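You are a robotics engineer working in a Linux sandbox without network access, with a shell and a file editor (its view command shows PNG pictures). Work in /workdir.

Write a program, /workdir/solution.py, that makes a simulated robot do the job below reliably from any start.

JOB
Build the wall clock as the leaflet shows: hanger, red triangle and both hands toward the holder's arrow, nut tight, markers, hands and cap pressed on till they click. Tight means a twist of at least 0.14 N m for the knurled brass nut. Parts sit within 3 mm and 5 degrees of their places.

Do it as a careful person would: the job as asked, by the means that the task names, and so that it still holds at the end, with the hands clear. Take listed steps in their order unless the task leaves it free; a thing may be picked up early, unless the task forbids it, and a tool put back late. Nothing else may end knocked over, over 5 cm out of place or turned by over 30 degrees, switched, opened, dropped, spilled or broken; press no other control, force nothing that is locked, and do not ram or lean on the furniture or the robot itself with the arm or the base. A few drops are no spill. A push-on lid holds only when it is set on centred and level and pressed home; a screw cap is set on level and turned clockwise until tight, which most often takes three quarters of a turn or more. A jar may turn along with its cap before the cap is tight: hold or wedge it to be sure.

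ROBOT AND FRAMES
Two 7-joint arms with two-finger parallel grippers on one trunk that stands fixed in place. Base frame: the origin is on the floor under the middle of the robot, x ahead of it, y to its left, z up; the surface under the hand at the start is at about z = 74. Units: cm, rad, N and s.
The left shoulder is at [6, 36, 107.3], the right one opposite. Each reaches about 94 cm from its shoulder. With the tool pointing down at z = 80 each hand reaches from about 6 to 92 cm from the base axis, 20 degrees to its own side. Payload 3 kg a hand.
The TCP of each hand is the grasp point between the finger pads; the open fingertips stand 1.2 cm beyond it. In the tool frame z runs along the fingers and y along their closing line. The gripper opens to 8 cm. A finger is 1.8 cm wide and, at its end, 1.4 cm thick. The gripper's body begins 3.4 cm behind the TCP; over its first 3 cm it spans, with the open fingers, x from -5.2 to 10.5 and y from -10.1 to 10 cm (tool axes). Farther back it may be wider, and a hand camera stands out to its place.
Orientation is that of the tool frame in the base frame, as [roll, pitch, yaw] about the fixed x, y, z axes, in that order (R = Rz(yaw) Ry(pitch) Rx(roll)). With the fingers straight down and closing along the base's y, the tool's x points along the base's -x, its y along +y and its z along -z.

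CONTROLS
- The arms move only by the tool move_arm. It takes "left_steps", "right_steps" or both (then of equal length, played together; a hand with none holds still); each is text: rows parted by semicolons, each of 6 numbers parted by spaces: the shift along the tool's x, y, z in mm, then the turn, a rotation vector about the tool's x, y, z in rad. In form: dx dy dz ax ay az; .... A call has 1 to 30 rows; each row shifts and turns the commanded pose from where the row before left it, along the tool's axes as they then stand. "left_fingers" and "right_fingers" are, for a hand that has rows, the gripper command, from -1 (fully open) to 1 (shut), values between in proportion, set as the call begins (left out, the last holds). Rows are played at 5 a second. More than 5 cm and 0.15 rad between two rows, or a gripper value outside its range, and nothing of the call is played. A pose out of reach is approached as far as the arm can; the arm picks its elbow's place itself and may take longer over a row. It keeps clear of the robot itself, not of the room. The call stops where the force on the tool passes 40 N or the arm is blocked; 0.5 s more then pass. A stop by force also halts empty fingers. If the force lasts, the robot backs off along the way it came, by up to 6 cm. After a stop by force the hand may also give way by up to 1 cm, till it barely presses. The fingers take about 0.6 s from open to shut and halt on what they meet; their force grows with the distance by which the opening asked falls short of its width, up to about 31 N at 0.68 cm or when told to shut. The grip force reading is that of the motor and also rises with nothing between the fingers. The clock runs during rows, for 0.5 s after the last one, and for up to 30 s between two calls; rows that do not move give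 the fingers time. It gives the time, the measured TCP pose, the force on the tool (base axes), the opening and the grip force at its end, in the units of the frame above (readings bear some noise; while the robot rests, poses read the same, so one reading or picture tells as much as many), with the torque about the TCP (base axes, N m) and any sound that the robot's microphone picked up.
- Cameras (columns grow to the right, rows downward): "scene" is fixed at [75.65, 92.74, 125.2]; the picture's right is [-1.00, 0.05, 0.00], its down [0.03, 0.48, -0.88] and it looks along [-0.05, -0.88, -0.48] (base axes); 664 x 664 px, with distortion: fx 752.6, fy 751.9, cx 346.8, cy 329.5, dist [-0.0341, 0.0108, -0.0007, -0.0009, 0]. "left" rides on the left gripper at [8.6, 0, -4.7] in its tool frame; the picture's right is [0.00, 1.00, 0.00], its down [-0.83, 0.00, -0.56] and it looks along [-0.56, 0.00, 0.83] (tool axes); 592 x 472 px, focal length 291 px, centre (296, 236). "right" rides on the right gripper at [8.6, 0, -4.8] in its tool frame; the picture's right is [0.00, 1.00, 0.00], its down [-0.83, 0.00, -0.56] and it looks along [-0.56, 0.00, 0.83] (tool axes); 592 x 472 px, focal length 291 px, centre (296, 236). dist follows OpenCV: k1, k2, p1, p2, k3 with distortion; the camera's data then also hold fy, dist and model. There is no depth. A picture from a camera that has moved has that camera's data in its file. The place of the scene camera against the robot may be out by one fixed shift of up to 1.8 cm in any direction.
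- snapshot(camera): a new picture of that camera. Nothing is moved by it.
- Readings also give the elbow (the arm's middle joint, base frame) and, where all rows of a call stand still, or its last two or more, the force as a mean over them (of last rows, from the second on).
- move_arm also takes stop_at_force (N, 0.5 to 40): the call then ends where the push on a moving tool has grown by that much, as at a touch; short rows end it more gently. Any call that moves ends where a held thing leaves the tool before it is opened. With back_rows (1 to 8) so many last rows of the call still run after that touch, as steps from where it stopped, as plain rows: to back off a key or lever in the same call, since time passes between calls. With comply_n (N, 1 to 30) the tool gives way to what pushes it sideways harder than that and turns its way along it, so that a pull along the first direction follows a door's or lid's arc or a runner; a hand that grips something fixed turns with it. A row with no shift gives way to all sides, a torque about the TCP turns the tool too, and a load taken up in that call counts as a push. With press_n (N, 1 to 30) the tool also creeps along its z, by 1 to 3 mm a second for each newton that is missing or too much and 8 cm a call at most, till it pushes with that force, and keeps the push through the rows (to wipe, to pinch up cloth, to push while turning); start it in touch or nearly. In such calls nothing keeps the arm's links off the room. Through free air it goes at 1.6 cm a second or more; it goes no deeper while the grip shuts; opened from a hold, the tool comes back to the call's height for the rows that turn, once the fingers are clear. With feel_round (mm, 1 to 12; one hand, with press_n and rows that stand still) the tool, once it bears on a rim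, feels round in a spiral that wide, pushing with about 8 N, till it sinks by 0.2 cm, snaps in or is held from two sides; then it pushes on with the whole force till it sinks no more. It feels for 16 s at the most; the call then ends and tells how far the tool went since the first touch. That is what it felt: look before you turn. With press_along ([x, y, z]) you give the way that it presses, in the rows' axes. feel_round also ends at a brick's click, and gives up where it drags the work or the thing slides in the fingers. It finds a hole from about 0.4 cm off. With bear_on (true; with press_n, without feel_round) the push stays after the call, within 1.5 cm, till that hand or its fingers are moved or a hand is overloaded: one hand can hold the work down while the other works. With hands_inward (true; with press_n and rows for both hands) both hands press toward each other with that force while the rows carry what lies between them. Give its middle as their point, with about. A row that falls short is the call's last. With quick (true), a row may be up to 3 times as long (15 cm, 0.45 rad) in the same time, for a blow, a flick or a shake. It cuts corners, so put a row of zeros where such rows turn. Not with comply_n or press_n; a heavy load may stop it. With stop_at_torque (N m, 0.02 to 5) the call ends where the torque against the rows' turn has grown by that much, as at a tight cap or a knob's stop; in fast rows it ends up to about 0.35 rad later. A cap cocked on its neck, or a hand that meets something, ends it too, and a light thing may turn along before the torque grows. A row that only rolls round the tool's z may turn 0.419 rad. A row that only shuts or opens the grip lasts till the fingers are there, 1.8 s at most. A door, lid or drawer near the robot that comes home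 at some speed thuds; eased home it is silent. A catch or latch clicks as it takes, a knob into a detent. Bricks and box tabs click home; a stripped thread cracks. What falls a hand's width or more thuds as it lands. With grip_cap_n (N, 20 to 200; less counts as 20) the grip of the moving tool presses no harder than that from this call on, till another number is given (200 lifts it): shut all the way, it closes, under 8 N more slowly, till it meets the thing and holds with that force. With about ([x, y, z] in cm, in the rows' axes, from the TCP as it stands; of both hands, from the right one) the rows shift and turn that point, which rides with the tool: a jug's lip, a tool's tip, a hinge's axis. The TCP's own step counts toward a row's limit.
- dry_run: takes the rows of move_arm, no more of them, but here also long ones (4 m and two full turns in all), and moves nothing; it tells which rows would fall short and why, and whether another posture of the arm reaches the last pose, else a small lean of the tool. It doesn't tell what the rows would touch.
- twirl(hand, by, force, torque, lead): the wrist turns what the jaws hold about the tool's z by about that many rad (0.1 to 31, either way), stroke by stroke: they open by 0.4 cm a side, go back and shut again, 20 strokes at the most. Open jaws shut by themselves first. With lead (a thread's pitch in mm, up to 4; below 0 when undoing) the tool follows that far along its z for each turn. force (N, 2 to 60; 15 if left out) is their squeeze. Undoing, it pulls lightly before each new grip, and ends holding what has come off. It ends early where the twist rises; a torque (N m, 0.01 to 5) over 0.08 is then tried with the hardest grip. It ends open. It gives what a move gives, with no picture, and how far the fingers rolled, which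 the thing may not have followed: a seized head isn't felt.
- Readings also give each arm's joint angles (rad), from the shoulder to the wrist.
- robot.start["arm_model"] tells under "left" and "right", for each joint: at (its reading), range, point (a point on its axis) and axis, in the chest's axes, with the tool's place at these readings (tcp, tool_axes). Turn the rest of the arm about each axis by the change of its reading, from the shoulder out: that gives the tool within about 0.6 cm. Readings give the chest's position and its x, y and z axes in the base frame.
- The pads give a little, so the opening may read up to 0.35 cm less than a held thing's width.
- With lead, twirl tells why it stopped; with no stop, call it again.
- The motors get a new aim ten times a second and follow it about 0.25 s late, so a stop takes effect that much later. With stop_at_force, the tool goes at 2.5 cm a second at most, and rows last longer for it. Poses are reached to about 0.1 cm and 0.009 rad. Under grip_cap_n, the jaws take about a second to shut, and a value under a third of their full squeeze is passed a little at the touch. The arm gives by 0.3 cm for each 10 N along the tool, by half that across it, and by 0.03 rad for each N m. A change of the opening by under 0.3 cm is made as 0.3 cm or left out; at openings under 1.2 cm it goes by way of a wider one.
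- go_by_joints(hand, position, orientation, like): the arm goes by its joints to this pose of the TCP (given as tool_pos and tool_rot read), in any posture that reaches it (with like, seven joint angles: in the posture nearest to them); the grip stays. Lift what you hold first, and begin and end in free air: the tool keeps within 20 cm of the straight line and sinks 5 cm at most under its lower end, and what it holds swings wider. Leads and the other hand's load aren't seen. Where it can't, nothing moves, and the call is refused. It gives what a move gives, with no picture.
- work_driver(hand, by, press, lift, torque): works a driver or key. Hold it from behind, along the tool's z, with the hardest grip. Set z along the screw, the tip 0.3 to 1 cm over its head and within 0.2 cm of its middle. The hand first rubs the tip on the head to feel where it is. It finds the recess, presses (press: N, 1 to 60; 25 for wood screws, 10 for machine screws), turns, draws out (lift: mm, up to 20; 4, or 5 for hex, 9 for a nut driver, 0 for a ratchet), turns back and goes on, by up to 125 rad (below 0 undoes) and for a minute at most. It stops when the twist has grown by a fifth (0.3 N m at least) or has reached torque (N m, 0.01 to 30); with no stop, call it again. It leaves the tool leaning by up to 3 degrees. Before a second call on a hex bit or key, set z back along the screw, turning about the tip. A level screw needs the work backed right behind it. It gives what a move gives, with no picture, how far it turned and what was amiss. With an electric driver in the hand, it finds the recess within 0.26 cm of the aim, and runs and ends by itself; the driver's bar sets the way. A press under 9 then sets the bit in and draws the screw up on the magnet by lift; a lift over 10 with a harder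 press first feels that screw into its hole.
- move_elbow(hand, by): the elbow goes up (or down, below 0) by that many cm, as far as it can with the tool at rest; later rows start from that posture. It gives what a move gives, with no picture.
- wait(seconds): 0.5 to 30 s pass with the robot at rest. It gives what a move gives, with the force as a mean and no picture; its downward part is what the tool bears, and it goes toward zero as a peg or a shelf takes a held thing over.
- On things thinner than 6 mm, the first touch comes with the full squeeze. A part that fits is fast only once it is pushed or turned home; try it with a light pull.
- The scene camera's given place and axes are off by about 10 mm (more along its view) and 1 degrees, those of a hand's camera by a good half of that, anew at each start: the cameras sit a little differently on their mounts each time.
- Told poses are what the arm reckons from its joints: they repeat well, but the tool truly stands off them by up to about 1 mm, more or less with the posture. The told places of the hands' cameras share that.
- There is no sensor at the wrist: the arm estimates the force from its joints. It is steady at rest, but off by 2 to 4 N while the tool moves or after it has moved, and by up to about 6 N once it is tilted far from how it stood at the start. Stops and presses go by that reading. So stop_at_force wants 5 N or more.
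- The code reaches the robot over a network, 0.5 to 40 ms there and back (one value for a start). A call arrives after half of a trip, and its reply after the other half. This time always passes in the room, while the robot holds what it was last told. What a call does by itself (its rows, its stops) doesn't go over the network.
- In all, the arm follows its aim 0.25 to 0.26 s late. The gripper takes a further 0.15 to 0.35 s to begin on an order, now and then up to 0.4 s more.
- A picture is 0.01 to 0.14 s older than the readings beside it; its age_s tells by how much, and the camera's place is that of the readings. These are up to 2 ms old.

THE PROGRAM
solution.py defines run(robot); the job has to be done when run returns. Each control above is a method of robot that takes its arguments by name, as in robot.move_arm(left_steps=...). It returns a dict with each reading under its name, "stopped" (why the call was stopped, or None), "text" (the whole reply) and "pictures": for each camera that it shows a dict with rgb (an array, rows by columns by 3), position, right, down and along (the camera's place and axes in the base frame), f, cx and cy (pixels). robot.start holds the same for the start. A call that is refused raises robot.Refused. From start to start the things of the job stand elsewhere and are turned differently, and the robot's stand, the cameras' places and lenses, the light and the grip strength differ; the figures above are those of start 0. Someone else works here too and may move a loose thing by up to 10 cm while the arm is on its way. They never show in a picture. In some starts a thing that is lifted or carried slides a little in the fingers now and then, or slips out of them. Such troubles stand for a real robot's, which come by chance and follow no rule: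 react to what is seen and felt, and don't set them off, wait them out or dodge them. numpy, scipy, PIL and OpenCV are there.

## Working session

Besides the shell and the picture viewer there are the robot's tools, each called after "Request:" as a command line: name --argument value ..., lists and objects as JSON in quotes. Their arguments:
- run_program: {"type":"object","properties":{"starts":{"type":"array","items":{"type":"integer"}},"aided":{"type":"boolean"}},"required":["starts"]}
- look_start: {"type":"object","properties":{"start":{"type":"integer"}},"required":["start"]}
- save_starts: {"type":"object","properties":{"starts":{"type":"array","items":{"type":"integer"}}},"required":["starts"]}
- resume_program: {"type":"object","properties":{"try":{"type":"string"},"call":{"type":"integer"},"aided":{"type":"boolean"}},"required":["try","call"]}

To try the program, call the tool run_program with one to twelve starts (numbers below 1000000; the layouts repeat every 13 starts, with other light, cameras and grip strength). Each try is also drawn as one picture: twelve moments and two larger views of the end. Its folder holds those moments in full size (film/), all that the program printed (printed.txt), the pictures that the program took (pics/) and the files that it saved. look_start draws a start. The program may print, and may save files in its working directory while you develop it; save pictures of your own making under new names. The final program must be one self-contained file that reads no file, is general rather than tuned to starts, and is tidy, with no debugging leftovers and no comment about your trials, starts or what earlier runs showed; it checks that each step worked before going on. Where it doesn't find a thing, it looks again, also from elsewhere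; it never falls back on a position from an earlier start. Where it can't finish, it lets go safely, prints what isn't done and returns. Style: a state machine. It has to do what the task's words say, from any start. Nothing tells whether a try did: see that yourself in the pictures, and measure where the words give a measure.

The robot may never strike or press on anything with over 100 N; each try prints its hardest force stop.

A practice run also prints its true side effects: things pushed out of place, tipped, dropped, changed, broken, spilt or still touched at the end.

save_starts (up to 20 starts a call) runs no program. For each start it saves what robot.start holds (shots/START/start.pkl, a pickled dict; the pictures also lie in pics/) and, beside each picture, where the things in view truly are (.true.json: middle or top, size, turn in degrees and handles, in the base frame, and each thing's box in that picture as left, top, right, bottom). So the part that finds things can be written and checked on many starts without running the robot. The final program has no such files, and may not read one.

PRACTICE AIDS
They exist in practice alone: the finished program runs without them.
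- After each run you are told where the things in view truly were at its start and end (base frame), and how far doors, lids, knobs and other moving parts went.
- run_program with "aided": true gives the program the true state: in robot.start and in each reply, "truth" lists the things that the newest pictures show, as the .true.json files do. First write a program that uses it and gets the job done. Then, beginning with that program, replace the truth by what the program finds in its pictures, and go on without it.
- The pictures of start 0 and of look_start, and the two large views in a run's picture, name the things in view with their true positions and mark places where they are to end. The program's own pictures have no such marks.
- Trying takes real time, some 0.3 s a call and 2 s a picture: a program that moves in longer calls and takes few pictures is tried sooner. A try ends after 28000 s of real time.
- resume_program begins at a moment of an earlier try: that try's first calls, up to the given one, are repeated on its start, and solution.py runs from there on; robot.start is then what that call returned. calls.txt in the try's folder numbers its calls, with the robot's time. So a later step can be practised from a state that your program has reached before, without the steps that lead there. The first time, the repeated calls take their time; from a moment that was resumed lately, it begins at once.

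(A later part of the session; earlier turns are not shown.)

```bash
cd /workdir; ls; wc -l src/*.py; cat mk.py; cat tmp/ed.py; cat tmp/h.py
```

```text
final_050.py
mk.py
pics
runs
shots
solution.py
src
src_bak_043
src_old
start0
tmp
   133 src/dev.py
    93 src/p1_geometry.py
    91 src/p2_shapes.py
   159 src/p3_kit.py
   296 src/p4_vision.py
   187 src/p5_find.py
   408 src/p6_arms.py
   332 src/p7_plan.py
   639 src/p8_job.py
  2338 total
import sys,glob,base64,re
# mk.py [final] [stop=..] [resume=43.22:1279:stopword,...] [extra=file]
A=dict(a.split('=') if '=' in a else (a,1) for a in sys.argv[1:])
s=''.join(open(f).read() for f in sorted(glob.glob('/workdir/src/p*.py')))
if 'final' not in A:
    r={}
    for case in A['resume'].split(',') if 'resume' in A else []:
        run,call,stop=(case.split(':')+[''])[:3]; a=run.split('.')
        d=glob.glob('/workdir/runs/%03d_start%s'%(int(a[0]),a[1]))[0]
        t=float(re.search(r'call %d t ([\d.]+)'%int(call),open(d+'/log.txt').read())[1])
        r[t]=(stop or A.get('stop'),base64.b64encode(open(d+'/state%04d.pkl'%int(call),'rb').read()))
    s+='\nSTOP=%r\nRESUMES=%r\n'%(A.get('stop'),r)+open('/workdir/src/dev.py').read()
    if 'extra' in A: s+=open(A['extra']).read()
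compile(s,'solution','exec'); open('/workdir/solution.py','w').write(s); print(len(s.split('\n')),'lines')
def sub(f,a,b,n=1):
    import glob
    f=glob.glob('/workdir/src/'+f+'*.py')[0]
    s=open(f).read(); assert a in s,(f,a); open(f,'w').write(s.replace(a,b) if n==0 else s.replace(a,b,n))
def between(f,a,b,new):
    import glob
    f=glob.glob('/workdir/src/'+f+'*.py')[0]
    s=open(f).read(); i=s.index(a); j=s.index(b,i+1) if b else len(s); open(f,'w').write(s[:i]+new+s[j:])
import glob,pickle,sys,time,types
import numpy as np, cv2
np.set_printoptions(precision=3,suppress=True,linewidth=170)
NF=globals().get('NF',9)
SRC=''.join(open(f).read() for f in sorted(glob.glob('/workdir/src/p*.py'))[:NF])
exec(compile(SRC,'clock','exec'))
def old(f,white=None,mount=np.zeros(6)):
    d=pickle.load(open(f,'rb')); h=d['cam']; L=d['last']
    if white is None: white=table_colour(d['pic']['rgb'])
    v=View(d['pic'],None,L[h+'_opening'],white,mount); v.truth={t['name']:t for t in d.get('truth',[])}; v.white=white; v.d=d
    return v
def draw(v,items,crop=None,S=2,mask=False,gain=1.):
    im=np.clip(v.rgb*130*gain,0,255)
    if mask: im=im*(0.6+.4*v.free[...,None])+[0,60,0]*(1-v.free[...,None])
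    im=cv2.resize(im.astype(np.uint8),None,fx=S,fy=S,interpolation=cv2.INTER_CUBIC)
    for sh,p in items:
        _,px,_=visible_outline(v,sh,p)
        for q in px: cv2.circle(im,tuple(np.round(((q+.5)*S-.5)*4).astype(int)),4,(0,255,0),-1,cv2.LINE_AA,2)
    if crop is not None:
        c=(v.project(crop[0][:3])*S).astype(int); r=int(crop[1]*S); im=cv2.copyMakeBorder(im,2000,2000,2000,2000,0)[2000+c[1]-r:2000+c[1]+r,2000+c[0]-r:2000+c[0]+r]
    return im
def save(ims,cols,f='/workdir/tmp/a.png'):
    H=max(i.shape[0] for i in ims);W=max(i.shape[1] for i in ims); rows=(len(ims)+cols-1)//cols
    M=np.zeros((rows*H,cols*W,3),np.uint8)
    for k,i in enumerate(ims): M[k//cols*H:k//cols*H+i.shape[0],k%cols*W:k%cols*W+i.shape[1]]=i
    cv2.imwrite(f,M[...,::-1])
def rdir(run):
    a=str(run).split('.'); return sorted(glob.glob('/workdir/runs/%03d_%s'%(int(a[0]),'start'+a[1] if a[1:] else '*')))[0]
def ld(run,n):
    d=pickle.load(open(rdir(run)+'/v%03d.pkl'%n,'rb'))
    v=View.__new__(View); v.__dict__.update(d); v.rgb=cv2.imdecode(d['rgb'],1)[...,::-1].astype(np.float32)/v.white; v.offset=(v.told_eye-v.hand[:3])@hand_axes(*v.hand[3:]); v.free=v._beside_fingers(); return v
def fits(run):
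    out=[]
    for ns,who,sd,p in pickle.load(open(rdir(run)+'/fits.pkl','rb')):
        s=Shape(); s.__dict__.update(sd); out.append((ns,who,s,p))
    return out
def deg(p): return np.r_[p[:3],np.degrees(p[3:])]
def pfit(views,make,par,pose,spread,pspread,reach=(3,2,1.5,1.5),frozen=False):
    """fit shape parameters as well"""
    par=np.array(par,float); pose=np.array(pose,float); sp=np.r_[spread,pspread]; lo=sp>0; x0=np.r_[pose,par]; x=x0.copy()
    for r in reach:
        S=[]; sh=make(*x[6:])
        for v in views:
            axes=thing_axes(x[:6]); eye=(v.eye-x[:3])@axes
            pts,tan=sh.outline(eye); px,n=v.across(on(x[:6],pts),tan@axes.T); ok=v.sees(px)
            e,f=v.edges(px,n,r,sh.tint); S.append((v,eye,ok&f,e,n,len(pts)))
        def res(c):
            x[lo]=x0[lo]+c*sp[lo]; sh=make(*x[6:]); o=[]
            for v,eye,ok,e,n,L in S:
                pts,_=sh.outline(eye)
                o.append(((v.project(on(x[:6],pts))-e)*n).sum(1)[ok] if len(pts)==L else np.zeros(ok.sum()))
            return np.r_[softened(np.concatenate(o),0.7),c]
        R=least_squares(res,(x-x0)[lo]/sp[lo]); m=res(R.x)
    return x[:6],x[6:],np.sqrt((m**2).mean()),len(m)
def state(run,call=None,view=None):
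    """the pickled job at a call (or the last one before a view was taken)"""
    import io,re
    if view is not None:
        for l in open(rdir(run)+'/log.txt'):
            m=re.match(r'STATE.* call (\d+)',l)
            if m: call=int(m[1])
            if 'LOOK v%03d'%view in l: break
    class U(pickle.Unpickler):
        def persistent_load(s,i):
            if i[0]=='part': return [p for p in globals().values() if isinstance(p,(Part,Tray)) and p.name==i[1]][0]
            return State[i[1]] if i[0]=='state' else globals()[i[1]]
    return U(open(rdir(run)+'/state%04d.pkl'%call,'rb')).load()[2]
```

```bash
cd /workdir; cat src/p6*.py
```

```text
# ----------------------------------------------------------------------------------- the arms

FULL_GRIP, WRENCH_GRIP, SOFT_GRIP = 200, 32, 20
FULL_STRETCH = 70.7
STILL = np.zeros(6)
FINGERTIPS = slice(20)                    # among the balls that cover a hand


class Trouble(Exception):
    """A step did not go as meant; a fresh look may mend it."""


def tip_depth(lean):
    """How far the lowest point of the fingertips lies under the TCP."""
    return 0.5 * abs(np.sin(lean)) + 0.8 * np.cos(lean) + 0.4


def hand_balls(hand, opening):
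    """Balls (x, y, z, radius) that cover a hand with a margin, beginning with its fingertips."""
    finger = [(x, y, 0.8, 0.44) for x in (-0.5, 0.5) for y in (0.4, 1.0)]
    finger += [(x, y, 1.06, 0.15) for x in (-0.76, 0.76) for y in (0.1, 0.7, 1.3)]
    finger += [(x, 0.7, z, 0.7) for x in (-0.25, 0.25) for z in (0, -1)] + [(0, 1.5, -2.3, 1.25)]
    balls = [(x, side * (y + opening / 2), z, radius) for x, y, z, radius in finger for side in (1, -1)]
    balls += [(x, y, -4.45, 1.4) for x in (-1.6, 1.6) for y in np.arange(-9, 9.1, 1.5)]
    balls += [(-5.0, y, -4.7, 0.8) for y in np.arange(-4.2, 4.3, 1.05)]
    balls += [(x, y, z, 0.9) for x, z in ((9.5, -5.2), (7.8, -6.2), (10.9, -7.2)) for y in (-1.5, 0, 1.5)]
    balls = np.array(balls)
    balls[:, :3] = balls[:, :3] @ hand_axes(*hand[3:]).T + hand[:3]
    return balls


def rows_between(start, end, count):
    """Rows for move_arm that lead a hand evenly from one pose to another."""
    rows, axes = [], hand_axes(*start[3:])
    for pose in np.linspace(start, end, count + 1)[1:]:
        after = hand_axes(*pose[3:])
        rows.append(np.r_[10 * (end - start)[:3] @ axes / count, Rotation.from_matrix(axes.T @ after).as_rotvec()])
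        axes = after
    return rows


def as_text(rows):
    return "; ".join(" ".join(f"{x:.5f}" for x in row) for row in rows)


class Link:
    """The robot, its latest readings, and the sounds heard since they were last cleared."""

    def __init__(self, robot):
        self.robot, self.reply, self.sounds = robot, robot.start, ""

    def play(self, rows, **options):
        """Plays rows for some arms together; returns why they were stopped, if they were."""
        for k in range(0, max(map(len, rows.values())), 30):
            steps = {f"{arm.side}_steps": as_text(own[k:k + 30]) for arm, own in rows.items()}
            self.reply = self.robot.move_arm(**steps, **options)
            self.sounds += f" {self.reply.get('heard') or ''}"
            if self.reply["stopped"]:
                return self.reply["stopped"]
        return None

    def follow(self, paths, step=4.5, swing=0.13, rest=1, **options):
        """Leads some arms together from where they are through lists of poses."""
        rows = {arm: [] for arm in paths}
        now = {arm: arm.pose for arm in paths}
        for poses in zip(*paths.values()):
            ways = np.array([pose - now[arm] for arm, pose in zip(paths, poses)])
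            count = int(max(np.linalg.norm(ways[:, :3], axis=1).max() / step,
                            np.linalg.norm(ways[:, 3:], axis=1).max() / swing)) + 1
            for arm, pose in zip(paths, poses):
                rows[arm] += rows_between(now[arm], pose, count)
                now[arm] = pose
        return self.play({arm: own + [STILL] * rest for arm, own in rows.items()}, **options)

    def clicked(self):
        return "snap" in self.sounds or "click" in self.sounds


class Arm:
    """One arm with its camera."""

    def __init__(self, link, side):
        self.link, self.side = link, side
        self.sign = 1 if side == "left" else -1
        self.shift = -74.0 * UP           # from its readings to the frame that both arms share
        self.shoulder = np.array([6.0, 36.0 * self.sign, 107.3]) + self.shift
        self.other = None
        self.white, self.mount = None, np.zeros(6)
        self.cramped = False

    def reading(self, name):
        return np.array(self.link.reply[f"{self.side}_{name}"], float)

    @property
    def pose(self):
        place = self.reading("tool_pos") + self.shift
        azimuth, lean, roll = attitude(Rotation.from_euler("xyz", self.reading("tool_rot")).as_matrix())
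        wound = self.outward(place) + self.sign * (np.pi + self.reading("joint angles")[6])
        return np.r_[place, wound + wrap(azimuth - wound), lean, roll]

    @property
    def opening(self):
        return float(self.reading("opening"))

    @property
    def squeezes(self):
        return self.reading("grasp_force") > 1.2

    @property
    def load(self):
        """The upward force on the tool."""
        return self.reading("wrist_force")[2]

    @property
    def down(self):
        """Which way is down, in the tool's axes."""
        return (-UP @ hand_axes(*self.pose[3:])).tolist()

    # reach

    def outward(self, place):
        return bearing(place[:3] - self.shoulder)

    def wound(self, pose):
        """The same pose, with its azimuth counted within the wrist's range."""
        middle = self.outward(pose) + self.sign * 2.36
        return np.r_[pose[:3], middle + wrap(pose[3] - middle), pose[4:]]

    def stretch(self, pose):
        """How far the wrist joint lies from the shoulder."""
        along = hand_axes(*pose[3:])[:, 2]
        back = self.shoulder - (pose[:3] - 20.7 * along)
        return np.hypot(np.sqrt(back @ back - (back @ along) ** 2) - 8.8, back @ along)

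    def reaches(self, pose):
        forearm = (0.9 * heading(self.outward(pose)) - 0.42 * UP) @ hand_axes(*pose[3:])
        turn = pose[3] - self.outward(pose)
        wrist = turn + wrap(bearing(forearm) - turn) - self.sign * 2.36
        return abs(wrist) <= 2.8 and self.stretch(pose) <= FULL_STRETCH

    def drawn_in(self, pose):
        """A pose, moved toward the shoulder by as much as it is out of reach."""
        return moved(pose, -1.1 * max(0, self.stretch(pose) - FULL_STRETCH) * heading(self.outward(pose)))

    def route(self, start, goal, step, swing=0.12):
        """Poses from a start to a goal, all within reach."""
        count = int(max(np.linalg.norm((goal - start)[:3]) / step, np.linalg.norm((goal - start)[3:]) / swing)) + 1
        return np.array([start, *map(self.drawn_in, np.linspace(start, goal, count + 1)[1:-1]), goal])

    def could_go(self, *poses):
        """Asks the robot whether the arm can go on through some poses."""
        self.alone().unbend(poses[0])
        rows, now = [], self.pose
        for pose in poses:
            way = self.route(now, pose, 15, 0.6)
            rows += [rows_between(start, end, 1)[0] for start, end in zip(way, way[1:])]
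            now = pose
        reply = self.link.robot.dry_run(**{f"{self.side}_steps": as_text(rows[:30])})
        return f"{self.side} hand would fall short" not in reply

    # motions

    def fingers(self, opening):
        return {} if opening is None else {f"{self.side}_fingers": 1 - min(opening, 8.0) / 4}

    def go(self, *poses, opening=None, **options):
        """Moves through free air."""
        stopped = self.link.follow({self: poses}, **self.fingers(opening), **options)
        if stopped:
            raise Trouble(f"the {self.side} arm was stopped: {stopped}")
        if np.linalg.norm((self.pose - poses[-1])[:3]) > 1.5:
            self.cramped = True
            raise Trouble(f"the {self.side} arm fell short")

    def travel(self, goal, above=10.5, rest=2, **options):
        """Moves up till the whole hand is above a height, across, and down."""
        self.unbend(goal)
        way = self.route(self.pose, goal, 4.0)
        for pose in way:
            balls = hand_balls(pose, 0)
            pose[2] += max(0, above - (balls[:, 2] - balls[:, 3]).min())
        self.go(*way, goal, rest=rest, **options)

    def rise(self, by):
        self.go(moved(self.pose, up=by), step=1.5)

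    def approach(self, goal, step=0.4):
        """Moves gently to where nothing should be in the way."""
        self.go(goal, step=step, stop_at_force=12)

    def sink(self, depth, force=6):
        """Moves straight down; returns whether something was in the way."""
        return bool(self.link.follow({self: [moved(self.pose, up=-depth)]}, step=0.12, stop_at_force=force))

    def graze(self, height, more):
        """Sinks to a height, or up to so much more, till it touches.  An early stop may be the reading's noise."""
        touched = self.sink(self.pose[2] - height + more, 5)
        return self.sink(self.pose[2] - height + more, 7) if self.pose[2] > height + 0.15 else touched

    def nudge(self, down):
        """Shifts the commanded pose down, whatever the hand bears on."""
        now = self.pose
        return self.link.play({self: rows_between(now, moved(now, up=-down), 1) + [STILL] * 2})

    def press(self, idle, limit):
        """Bears down harder and harder till something clicks."""
        for down in [0.4] + [0.16] * 10:
            if self.link.clicked() or self.load - idle > limit or self.nudge(down):
                break
        return self.link.clicked()

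    def ease(self, idle):
        """Backs off till the hand hardly presses."""
        for _ in range(4):
            if self.load - idle > 4:
                self.nudge(-0.035 * (self.load - idle))

    def feel(self, width, force):
        """Feels round, in a spiral of that width, for the hole under what is held."""
        self.link.play({self: [STILL] * 3}, press_n=force, feel_round=10 * width, press_along=self.down)

    def twist(self, angle, step, **options):
        """Rolls the hand round its fingers; clockwise from above where they point down."""
        count = int(abs(angle) / step + 0.999)
        if abs(angle) > 0.02:
            self.link.play({self: [np.r_[np.zeros(5), angle / count]] * count + [STILL] * 2}, **options)

    def grip(self, force=FULL_GRIP, opening=0.0):
        self.link.play({self: [STILL] * 8}, grip_cap_n=force, **self.fingers(opening))

    def open(self, opening):
        self.link.play({self: [STILL] * 4}, **self.fingers(opening))

    def withdraw(self):
        """Lets go and backs out along the fingers."""
        if self.squeezes and self.opening > 0.3:
            self.open(self.opening + 1.2)
        now = self.pose
        if now[2] < 12:
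            back = moved(now, -3.5 * hand_axes(*now[3:])[:, 2])
            self.go(back, moved(back, up=4), step=1.5)

    def unbend(self, goal):
        """Goes by its joints to above a goal.  Rows would leave it twisted, or twist it near its shoulder."""
        joints = self.reading("joint angles")
        if self.cramped or not self.squeezes and (joints[1] < 0.1 or abs(joints[2]) > 1.0):
            if self.pose[2] < 17:
                with suppress(Trouble):
                    self.rise(19 - self.pose[2])
            if self.pose[2] < 12:
                raise Trouble(f"the {self.side} arm can't rise")
            goal = self.drawn_in(moved(goal, up=max(0, 19 - goal[2])))
            outward = self.outward(goal)
            with suppress(self.link.robot.Refused):
                self.link.reply = self.link.robot.go_by_joints(
                    hand=self.side, position=(goal[:3] - self.shift).tolist(),
                    orientation=Rotation.from_matrix(hand_axes(*goal[3:])).as_euler("xyz").tolist(),
                    like=[-self.sign * outward, 0.3, 0, 1.8, 0, 1.1, self.sign * (goal[3] - outward) - np.pi])
                self.cramped = False

    def park(self):
        now, place = self.pose, np.array([59.0, 66.0 * self.sign, 24.0])
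        if gap(now, place) > 2:
            pose = hand_pose(place, now[3])
            self.travel(pose if self.reaches(pose) else hand_pose(place, self.outward(place)), above=18)

    def alone(self):
        """Has the other arm make room."""
        self.other.park()
        return self

    # seeing

    def viewpoint(self, target, distance, azimuth, lean=0.6, roll=0.0, aside=0.0):
        """The pose that shows a target from a distance; with a lean of 0.6 it looks straight down."""
        sight = rotation(0, aside, 0) @ CAMERA_AXES[:, 2]
        return self.drawn_in(hand_pose(target, azimuth, lean, CAMERA + distance * sight, roll))

    def look(self):
        picture = self.link.robot.snapshot(camera=self.side)["pictures"][self.side]
        if self.white is None:
            self.white = table_colour(picture["rgb"])
        return View(picture, self.shift, self.pose, self.opening, self.white, self.mount)


class Hold:
    """A part in a hand: its place and axes in the tool frame."""

    def __init__(self, arm, part, width, hand, pose):
        self.arm, self.part, self.width = arm, part, width
        self.update(hand, pose)
        self.place[1] = 0.0

    def update(self, hand, pose):
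        axes = hand_axes(*hand[3:])
        self.place, self.axes = (pose[:3] - hand[:3]) @ axes, axes.T @ thing_axes(pose)

    def pose_at(self, hand):
        axes = hand_axes(*hand[3:])
        return thing_pose(hand[:3] + axes @ self.place, axes @ self.axes)

    @property
    def pose(self):
        return self.pose_at(self.arm.pose)

    @property
    def firm(self):
        return self.arm.squeezes and -0.5 < self.arm.opening - self.width < 0.2

    @property
    def lean(self):
        """The hand's lean at which the part is upright."""
        return np.arctan2(self.axes[0, 2], -self.axes[2, 2])

    @property
    def spin(self):
        """How far the upright part's x is turned from the hand's azimuth."""
        return bearing(hand_axes(0, self.lean) @ self.axes[:, 0])

    def hand_for(self, seat, azimuth):
        """The hand's pose that sets the part on a seat; a part with a blade decides the azimuth."""
        azimuth = seat[5] - self.spin if self.part.blade else azimuth
        return self.arm.wound(hand_pose(seat, azimuth, self.lean, self.place))

    def check(self):
        if not self.firm:
            raise Trouble(f"the {self.part.name} is not in the fingers")

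    def look(self, view):
        """Measures the part in the fingers, where it may have slid."""
        self.check()
        pose, support = measure([view], self.part, self.pose)
        if support < 0.35 or points_so([view], self.part, pose) < 0.5:
            raise Trouble(f"the {self.part.name} can't be made out in the fingers")
        self.update(view.hand, pose)

    def sag(self, by):
        """Notes that the part hangs lower than was thought; in the picture it stays where it is."""
        ray = self.place - CAMERA
        self.place = self.place + ray * by / (self.arm.down @ ray)

    def release(self):
        self.arm.open(self.width + 0.9)


class Cradle:
    """The open fingers of both hands as ramps under the dial's rim, their cameras facing its middle."""

    OPENINGS = {"left": 8.0, "right": 1.3}
    LEAN = 0.55
    NOTCH, RAMP = (0.72, 0, -0.8), (0.88, 0, -0.1)        # behind the pads, and on them

    def __init__(self, arms, middle, line, lean=LEAN, touch=NOTCH):
        self.arms = arms
        self.touch = touch                # where the rim lies on the fingers
        self.middle = middle[:3]          # of the face of a dial that lies as meant
        self.line = line                  # from the right hand to the left one
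        self.lean = lean                  # of the right hand, which reaches farther when it leans more
        self.seesaw = 0.0                 # how much higher the left hand stands

    def pose(self, arm, slack=0.0, up=0.0):
        away = np.sqrt(DIAL_RADIUS ** 2 - (self.OPENINGS[arm.side] / 2) ** 2) - 0.1 + slack
        rim = self.middle + (up - DIAL_THICK) * UP + arm.sign * (away * heading(self.line) + self.seesaw * UP)
        azimuth, lean = (self.line + np.pi, self.LEAN) if arm.side == "left" else (self.line, self.lean)
        return hand_pose(rim, azimuth, lean, self.touch)

    def poses(self, slack=0.0, up=0.0):
        return [self.pose(arm, slack, up) for arm in self.arms]

    def move(self, *stations, step=0.3, **options):
        """Leads both hands through pairs of poses."""
        paths = dict(zip(self.arms, zip(*stations)))
        stopped = self.arms[0].link.follow(paths, step=step, swing=0.06 * max(step, 1), rest=2, **options)
        if stopped:
            raise Trouble(f"the hands were stopped: {stopped}")

    def settle(self, *offsets):
        """Goes gently through some (slack, up) offsets."""
        self.move(*(self.poses(*offset) for offset in offsets), stop_at_force=14)

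    def sweep(self, middle, line, lean, step=1.2, **options):
        """Carries the dial to another place, turning the hands' line."""
        start, end, stations = np.r_[self.middle, self.line, self.lean], np.r_[middle, line, lean], []
        for state in np.linspace(start, end, int(np.linalg.norm((end - start) * [1, 1, 1, 10, 15])) + 2)[1:]:
            self.middle, self.line, self.lean = state[:3], state[3], state[4]
            stations.append(self.poses())
        self.move(*stations, step=step, **options)

    def set_down(self, height):
        self.middle, self.seesaw, self.touch = np.r_[self.middle[:2], height], 0.0, self.RAMP
        self.settle((0, 0.1), (1.2, 0.1))

    def leave(self):
        self.move(self.poses(1.2, 9), step=2)

    def look(self, expected):
        """The dial's pose, as the mean of what both cameras show."""
        return np.mean([sight_dial(arm, expected) for arm in self.arms], 0)


def sight_dial(arm, expected):
    view, shape = arm.look(), dial_shape(bare=True)
    pose, support = fit([view], shape, snap(view, shape, expected, 1.2), (0.5, 0.5, 0.5, 0.08, 0.08, 0.08), (14, 9) + ROUGH)
    if support < 0.45 or tilt_of(pose) > 0.15:
        raise Trouble("the dial does not lie level where it should")
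    return pose
```

```bash
cd /workdir; cat src/p7*.py
```

```text
# ------------------------------------------------------------------------ what is on the table

def prism(pose, size, top, bottom=0.0, rounding=0.0):
    """An upright solid: x, y, yaw, half length, half width, corner radius, bottom and top."""
    return [pose[0], pose[1], pose[5], size[0] / 2, size[1] / 2, rounding, pose[2] + bottom, pose[2] + top]


def pillar(place, radius, top, bottom=0.0):
    return prism(level(place), (2 * radius, 2 * radius), top, bottom, radius)


def part_solids(part, pose):
    solids = [pillar(pose, part.radius, SHAFT_TIP if part.body else part.height)]
    if part.blade:
        solids.append(prism(level(on(pose, (part.blade / 2, 0, 0)), pose[5]), (part.blade, 1.0), 0.25))
    if part.body:
        solids.append(prism(pose, (2 * part.body, 2 * part.body), MOVEMENT_TOP))
    return solids


class Room:
    """Solids that stand on the table."""

    def __init__(self, solids):
        self.solids = np.array([prism(np.zeros(6), (999, 999), 0, -9), *solids])
        self.bottoms, self.tops = self.solids[:, 6], self.solids[:, 7]

    def aside(self, points):
        """How far each point lies from each solid, as seen from above."""
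        x, y, yaw, length, width, rounding = self.solids.T[:6]
        dx, dy = points[:, :1] - x, points[:, 1:2] - y
        along = np.abs(dx * np.cos(yaw) + dy * np.sin(yaw)) - length + rounding
        across = np.abs(dy * np.cos(yaw) - dx * np.sin(yaw)) - width + rounding
        return beyond(along, across) - rounding

    def clearance(self, balls):
        z = balls[:, 2:3]
        return (beyond(self.aside(balls), np.maximum(self.bottoms - z, z - self.tops)) - balls[:, 3:]).min()

    def headroom(self, balls, margin):
        """How far some balls must rise to pass over everything near them."""
        near = self.aside(balls) < balls[:, 3:] + margin
        return (np.where(near, self.tops, 0).max(1) + margin + balls[:, 3] - balls[:, 2]).max()

    def tallest(self, place, reach):
        return self.tops[self.aside(np.array([place]))[0] < reach].max()

    def floors(self, place, reach):
        """The heights of the broad surfaces within reach of a place."""
        aside = self.aside(np.array([place]))[0]
        buried = max(self.tops[(aside < -reach) & (self.bottoms < 1)])
        broad = (aside < reach) & (self.solids[:, 3:5].min(1) > 2) & (self.tops >= buried)
        return np.unique(self.tops[broad].round(1))

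    def bodies(self, floor):
        """The corners of the solids that rise above a floor."""
        ring = circle(1.0)[:, :2]
        for x, y, yaw, length, width, rounding, bottom, top in self.solids[self.tops > floor + 0.3]:
            outline = np.sign(ring.round(6)) * [length - rounding, width - rounding] + (rounding + 0.1) * ring
            yield np.vstack([on(level((x, y, z), yaw), np.c_[outline, 0 * ring[:, 0]]) for z in (max(bottom, floor), top)])


def beyond(a, b):
    """The signed distance from a corner, given those from its two sides."""
    return np.hypot(np.maximum(a, 0), np.maximum(b, 0)) + np.minimum(np.maximum(a, b), 0)


class Bench:
    """The poses of the things as they were last seen."""

    def __init__(self):
        self.holder = self.stand = self.dial = None
        self.movement = None              # once it is in its pocket
        self.dial_on = False
        self.trays = {}
        self.stock = {}                   # by kind, the parts that wait to be picked
        self.fitted = []                  # (part, hole) of what is on the dial

    @property
    def filled(self):
        return [hole for _, hole in self.fitted if hole is not None]

    def seat(self, part, hole=None):
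        """Where a part is to end."""
        if self.dial_on:
            place = on(self.dial, np.zeros(3) if hole is None else HOLES[hole]) + (part.seat - DIAL_SEAT) * UP
            return level(place, self.holder[5] + wrap(self.dial[5] - self.holder[5]) / 2)
        foot = on(self.holder, POCKET) if self.movement is None else self.movement[:3]
        return level(foot + (part.seat - POCKET_FLOOR) * UP, self.holder[5])

    def dial_turn(self):
        """The turn that the dial still needs.  The nut will take up the pocket's play clockwise."""
        return wrap(self.holder[5] - 0.6 * POCKET_PLAY - self.dial[5])

    def room(self, without=None):
        pocket = level(on(self.holder, POCKET), self.holder[5])
        solids = [prism(self.holder, HOLDER_SIZE, 0, -HOLDER_TOP), prism(moved(pocket, up=-POCKET_FLOOR), CLAMPS, 0.25),
                  *(pillar(place - POCKET_FLOOR * UP, 0.5, 0.5) for place in on(self.holder, SCREWS)),
                  prism(pocket, (POCKET_WIDTH,) * 2, POCKET_WALL - POCKET_FLOOR),
                  *(pillar(place, 0.65, POST_TOP - POCKET_FLOOR) for place in on(self.holder, POSTS))]
        if self.dial is not None:
            solids += [pillar(self.dial, DIAL_RADIUS, 0, -DIAL_THICK), pillar(self.stand, STAND_RADIUS, -DIAL_THICK, -DIAL_STAND)]
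        for tray, pose in self.trays.items():
            solids += [prism(pose, tray.size, 0, -tray.top)]
            solids += [prism(level(on(pose, bar), pose[5]), BAR, 0, -bar[2]) for bar in tray.bars]
        parts = [(part, pose) for part, poses in self.stock.items() for pose in poses if pose is not without]
        parts += [(part, self.seat(part, hole)) for part, hole in self.fitted]
        parts += [] if self.movement is None else [(MOVEMENT, self.movement)]
        return Room(solids + [solid for part, pose in parts for solid in part_solids(part, pose)])

    def sight(self, view):
        """Measures the topmost of holder, movement and dial, and returns whether it is seen in place."""
        if self.dial_on:
            name, shape, z, spread = "dial", dial_shape(self.filled), DIAL_SEAT, (0.3, 0.3, 0.1, 0.003, 0.003, 0.05)
        elif self.movement is not None:
            name, shape, z, spread = "movement", IN_POCKET, POCKET_FLOOR, (0.3, 0.3, 0.01, 0, 0, 0.05)
        else:
            name, shape, z, spread = "holder", HOLDER, HOLDER_TOP, (0.1, 0.1, 0.05, 0, 0, 0)
        before = getattr(self, name)
        pose, support = fit([view], shape, level((*before[:2], z), before[5]), spread, ROUGH)
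        seen = support > (0.45 if gap(pose, before) < 0.2 else 0.7)
        if seen:
            setattr(self, name, pose)
        return seen

    def take_stock(self, view, tray):
        """Notes where a tray and its parts are, and returns whether it is seen."""
        found = find_stock(view, tray, view.middle(tray.top), 30)
        if found is not None:
            self.trays[tray] = found[0]
            self.stock.update(found[1])
        return found is not None

    def strays(self, views, part, place, radius, fine=False):
        """How a part may lie loose near a place: (pose, score) for each ground and tilt, the likeliest first."""
        room, found = self.room(), {}
        lookalikes = [on(self.dial, HOLES[k] + circle(1.25 if k in GOLD_HOLES else 0.7)) for k in range(12)]
        if part.colour in ("white", "steel"):
            tab = np.array([(x, y, 0.25 - POCKET_FLOOR) for x, y in rectangle(2.7, 2.7)])
            lookalikes += [on(self.holder, screw + tab) for screw in SCREWS]
        extent = 2.0 if part.pointer and not fine else None
        for floor in room.floors(place, radius):
            blind = [view.without([*room.bodies(floor), *lookalikes]) for view in views]
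            for pose, score in rank(blind, part, resting_poses(part, np.r_[place[:2], floor], fine), radius, extent):
                kind = (round(pose[2], 1), round(tilt_of(pose), 1))
                if kind not in found and score > 0.1 and floor in room.floors(pose, part.extent):
                    found[kind] = (pose, score)
        return sorted(found.values(), key=lambda stray: -stray[1])

    def suspects(self, view, part, spot):
        """The places round a spot where a part seems to lie, the likeliest first."""
        tiles = [spot + (x, y, 0) for x, y in product((-9, -3, 3, 9), repeat=2)]
        found = [stray for tile in tiles for stray in self.strays([view], part, tile, 3.3)[:1]]
        places = [pose for pose, score in sorted(found, key=lambda stray: -stray[1]) if score > 0.2]
        return [place for k, place in enumerate(places) if all(gap(place, other) > 1.5 for other in places[:k])]


# ----------------------------------------------------------------------------------- planning

SPINS = np.arange(-12, 12) * np.pi / 12
PART_LEAN = 0.35                          # shows the held part and its seat well
SEAT_LEANS = (-0.25, 1.25)
TABLE_LEANS = np.linspace(-0.55, 0.84, 9)
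SPARE_PLACES = [np.array([x, y, 0.0]) for x in range(60, 83, 3) for y in range(-42, 49, 3)]
SEATED_LINES = np.radians([62, 69])       # of the cradle at the holder: in reach, clear of its posts


@dataclass
class Grasp:
    hold: Hold
    pose: np.ndarray                      # the part's
    hand: np.ndarray
    way: np.ndarray                       # from there to where the hand comes from and leaves
    opening: float
    grazing: bool                         # the fingertips go down to the ground


def pinches(part, pose):
    """Ways to take a part between the pads: cost, the hand's pose, and the width there."""
    if tilt_of(pose) > 0.25 and not part.blade:
        pose = np.r_[pose[:5], bearing(pose[3:5]) - np.pi / 2]
    axes, upright = thing_axes(pose), tilt_of(pose) < 0.25 or part.body
    waist = part.height / 2 + (part.height / 2 - 0.45 * min(part.bite, part.height)) * np.sign(axes[2, 2] + 0.5)
    for spin in SPINS if abs(axes[2, 2]) > 0.9 else np.arange(-36, 36) * np.pi / 36:
        for lean in PART_LEAN + np.arange(-45, 45) * 0.07:
            own = axes @ hand_axes(spin, lean)
            over_blade = part.blade and abs(np.sin(spin)) > 0.2
            if own[2, 2] > -0.35 or abs(own[2, 1]) > 0.45 or over_blade and abs(lean) > 1.0:
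                continue
            if upright and abs(lean) < 0.65 or over_blade or part.body:
                place = on(pose, (part.height - part.bite + tip_depth(lean)) * UP)
            else:
                place = on(pose, waist * UP) - 0.55 * own[:, 2]
            if (on(pose, (part.blade, 0, 0)) - place) @ own[:, 2] < -2.9:      # it would meet the gripper's body
                continue
            cost = abs(lean - PART_LEAN * (not part.body)) + 2 * abs(own[2, 1])
            cost += 0.1 * abs(abs(spin) - np.pi / 4) * bool(part.pointer)
            yield cost, np.r_[place, attitude(own)], 2 * part.radius
    if abs(axes[2, 2]) < 0.3:             # on its side it can also be taken end to end, or by its blade
        spots = [(4, (0, 0, (part.height - part.pin) / 2), part.height + part.pin)]
        spots += [(6, (share * part.blade, 0, 0.1), 0.1) for share in (0.45, 0.75) if part.pointer]
        for (cost, spot, width), side, lean, aside in product(spots, (-1, 1), TABLE_LEANS, (0, -0.45, 0.45)):
            hand = hand_pose(on(pose, spot), bearing(axes[:, 2]) + side * np.pi / 2, lean, (aside, 0, 0.55))
            yield cost + abs(lean) + abs(aside), hand, width


def grasps(room, arms, part, pose, enough=np.inf):
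    """The pinches that an arm reaches and that touch nothing else, the best first."""
    found = []
    for cost, hand, width in pinches(part, pose):
        own = hand_axes(*hand[3:])
        for extra, slack, way in ((0, 1.3, 2 * UP), (0.2, 0.6, 2 * UP), (0.5, 0.6, -4 * own[:, 2])):
            balls = hand_balls(hand, width + slack)
            lift = max(0, 1e-3 - room.clearance(balls[FINGERTIPS]))
            grazing = bool(room.clearance(balls[FINGERTIPS] - [0, 0, 0.1, 0]) < 0)
            passing = np.vstack([balls + np.r_[shift + lift * UP, 0] for shift in (0, way / 2, way, way + 3 * UP)])
            if lift < 0.55 and room.clearance(passing) >= 0:
                if grazing and part.flat:         # it takes the pads' very ends, or their corners, right at its middle
                    cost = 6 * min(abs(hand[4]), 0.1 + abs(abs(hand[4]) - 0.6))
                cost += 3 * max(0, 0.25 - room.clearance(passing + [0, 0, 0.25, 0]))
                for arm in arms:
                    wound = arm.wound(moved(hand, up=lift))
                    if arm.reaches(wound) and arm.reaches(moved(wound, way, up=3)):
                        grasp = Grasp(Hold(arm, part, width, wound, pose), pose, wound, way, width + slack, grazing)
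                        twist = arm.sign * (wound[3] - arm.outward(wound)) - np.pi / 2 * bool(part.body)
                        found.append((cost + extra + lift + 0.03 * abs(twist) + 0.1 * arms.index(arm), grasp))
                break
        if len(found) >= enough:
            break
    return [grasp for _, grasp in sorted(found, key=lambda choice: choice[0])]


def placements(room, hold, seats):
    """The holes, and poses of the hand, that would set a held part on."""
    arm, part = hold.arm, hold.part
    hidden = part.pointer and abs(hold.spin) > 1.15       # its blade, by the fingers
    if SEAT_LEANS[0] < hold.lean < SEAT_LEANS[1] and abs(hold.axes[1, 2]) < 0.3 and not hidden:
        for turn, (hole, seat) in product(sorted(SPINS, key=abs)[:1 if part.blade else None], seats.items()):
            hand = hold.hand_for(moved(seat, up=part.sink[1]), arm.outward(seat) + turn)
            if arm.reaches(hand) and room.clearance(hand_balls(hand, hold.width + 0.9)) >= 0:
                yield hole, hand


def choose_grasp(room, arms, part, pose, seats, tried):
    """A grasp that leads to a seat or, failing that, one with which the part can be laid down better, if any."""
    def failures(grasp):
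        return sum(gap(hand, grasp.hand) < 1 and abs(wrap(hand[3] - grasp.hand[3])) < 0.6 for hand in tried)

    choices = sorted(grasps(room, arms, part, pose), key=failures)
    direct = ((grasp, hand) for grasp in choices for _, hand in islice(placements(room, grasp.hold, seats), 1))
    for grasp, hand in islice(direct, 12):
        if grasp.hold.arm.could_go(moved(grasp.hand, up=8), grasp.hand, moved(hand, up=4), hand):
            return grasp
    for grasp in choices[:24]:
        if grasp.hold.arm.could_go(moved(grasp.hand, up=8), grasp.hand):
            return grasp
    return None


def choose_drag(room, arms, part, pose):
    """For a part that can't be pinched: an arm, its pose with the shut fingers on the part, and a shift into the open."""
    hull = on(pose, part.hull)
    body = hull[part.hull[:, 0] < part.radius + 0.1]
    top, floor = body[body[:, 2] > body[:, 2].max() - 0.1].mean(0), hull[:, 2].min()
    walls, options = room.tops > floor + 0.15, []
    for length, way in product((2.0, 4.0, 7.0), SPINS[::2]):
        shift = length * heading(way)
        spaces = np.array([room.aside(hull + share * shift)[:, walls].min(0) for share in np.linspace(0, 1, 9)])
        ground = room.tops[(room.aside(np.array([top + shift]))[0] < -1) & ~walls].max()
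        if np.all(spaces > np.minimum(spaces[0], 0) - 0.05) and ground > floor - 0.15:
            pinchable = bool(grasps(room, arms, part, moved(pose, shift), 1))
            options.append((min(room.aside(body + shift)[:, walls].min(), 3) - 0.1 * length + 5 * pinchable, shift))
    for _, shift in sorted(options, key=lambda option: -option[0]):
        for lean, turn, arm in product((0, 0.3, 0.55, 0.8), sorted(SPINS[::2], key=abs), arms):
            hand = arm.wound(hand_pose(top + 0.4 * UP, arm.outward(top) + turn, lean, (-0.5 * bool(lean), 0, 0.8)))
            stations = [moved(hand, share * shift, up) for share in (0, 0.5, 1) for up in (0.05, 1.5, 4)]
            if all(arm.reaches(at) and room.clearance(hand_balls(at, 0)) >= 0 for at in stations) \
                    and arm.could_go(stations[2], hand, stations[6]):
                return arm, hand, shift
    raise Trouble(f"the {part.name} can't be reached")


def resting_place(room, hold, attempt):
    """The hand's pose that lays a held part on free table: as upright as may be, and easy to take again."""
    arm, now, space, options = hold.arm, hold.arm.pose, hold.part.extent + 4, []
    crowding = [(room.tallest(place, space), room.tallest(place, 12)) for place in SPARE_PLACES]
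    free = [(place, far) for place, (near, far) in zip(SPARE_PLACES, crowding) if near < 0.1]
    for lean, roll in product([*TABLE_LEANS, np.clip(hold.lean, *TABLE_LEANS[[0, -1]])], (0, -0.35, 0.35)):
        axes = hand_axes(0, lean, roll) @ hold.axes
        tilt, low = np.arccos(np.clip(axes[2, 2], -1, 1)), (hold.part.hull @ axes[2]).min()
        for (place, crowd), azimuth in product(free, now[3] + SPINS[::3]):
            top = azimuth + bearing(axes[:, 2]) - arm.outward(place) - arm.sign * (1.6, 0.5, 3.3)[attempt % 3]
            cost = 3 * tilt + abs(roll) + 0.05 * abs(azimuth - now[3]) + 0.5 * np.sin(tilt) * abs(wrap(top))
            cost += 0.05 * crowd + 0.01 * gap(place, now) + 0.05 * max(0, gap(place, arm.shoulder) - 64)
            options.append((cost, place - low * UP, azimuth, lean, roll))
    for _, place, azimuth, lean, roll in sorted(options, key=lambda option: option[0]):
        hand = arm.wound(hand_pose(place, azimuth, lean, hold.place, roll))
        balls = hand_balls(hand, hold.width + 1.3)
        lift = max(0, 1e-3 - room.clearance(balls[FINGERTIPS]))
        if lift < 0.35 and room.clearance(balls + [0, 0, lift, 0]) >= 0 and arm.reaches(hand) \
                and arm.could_go(moved(hand, up=4), hand):
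            return moved(hand, up=lift)
    raise Trouble(f"there is no place to lay the {hold.part.name} down")


def low_route(room, hold, goal):
    """A way that carries a held part low, so that it would not fall far."""
    way = hold.arm.route(hold.arm.pose, goal, 1.8)
    heights = []
    for hand in way:
        pose, extent = hold.pose_at(hand), hold.part.extent + 0.5
        low = on(pose, hold.part.hull)[:, 2].min()
        balls = np.vstack([hand_balls(hand, hold.width), [*pose[:2], low + extent, extent]])
        heights.append(hand[2] + max(room.headroom(balls, 1.0), 3.0 - low))
    way[:, 2] = maximum_filter1d(heights, 3)
    way[-1, 2] = max(way[-1, 2], goal[2])
    return [*way, goal]


def dial_grasp(arms, dial, turn):
    """How far to push the dial toward the right hand first, and the cradle that takes it there."""
    toward = -heading(arms[1].outward(dial))
    for push in np.r_[0, np.arange(0.6, 6.7, 0.2)]:
        for lean in (Cradle.LEAN, 0.62, 0.7, 0.76, 0.82, 0.87):
            cradles = [Cradle(arms, dial[:3] + push * toward, line, lean) for line in np.arange(0.5, bearing(-toward) + 0.6, 0.02)]
            cradles = [cradle for cradle in cradles
                       if all(arm.stretch(cradle.pose(arm, up=up)) <= FULL_STRETCH for arm in arms for up in (0, 3))]
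            if cradles:
                return push * toward, min(cradles, key=lambda cradle: abs(cradle.line + turn - SEATED_LINES.mean()))
    raise Trouble("the dial is out of reach")
```

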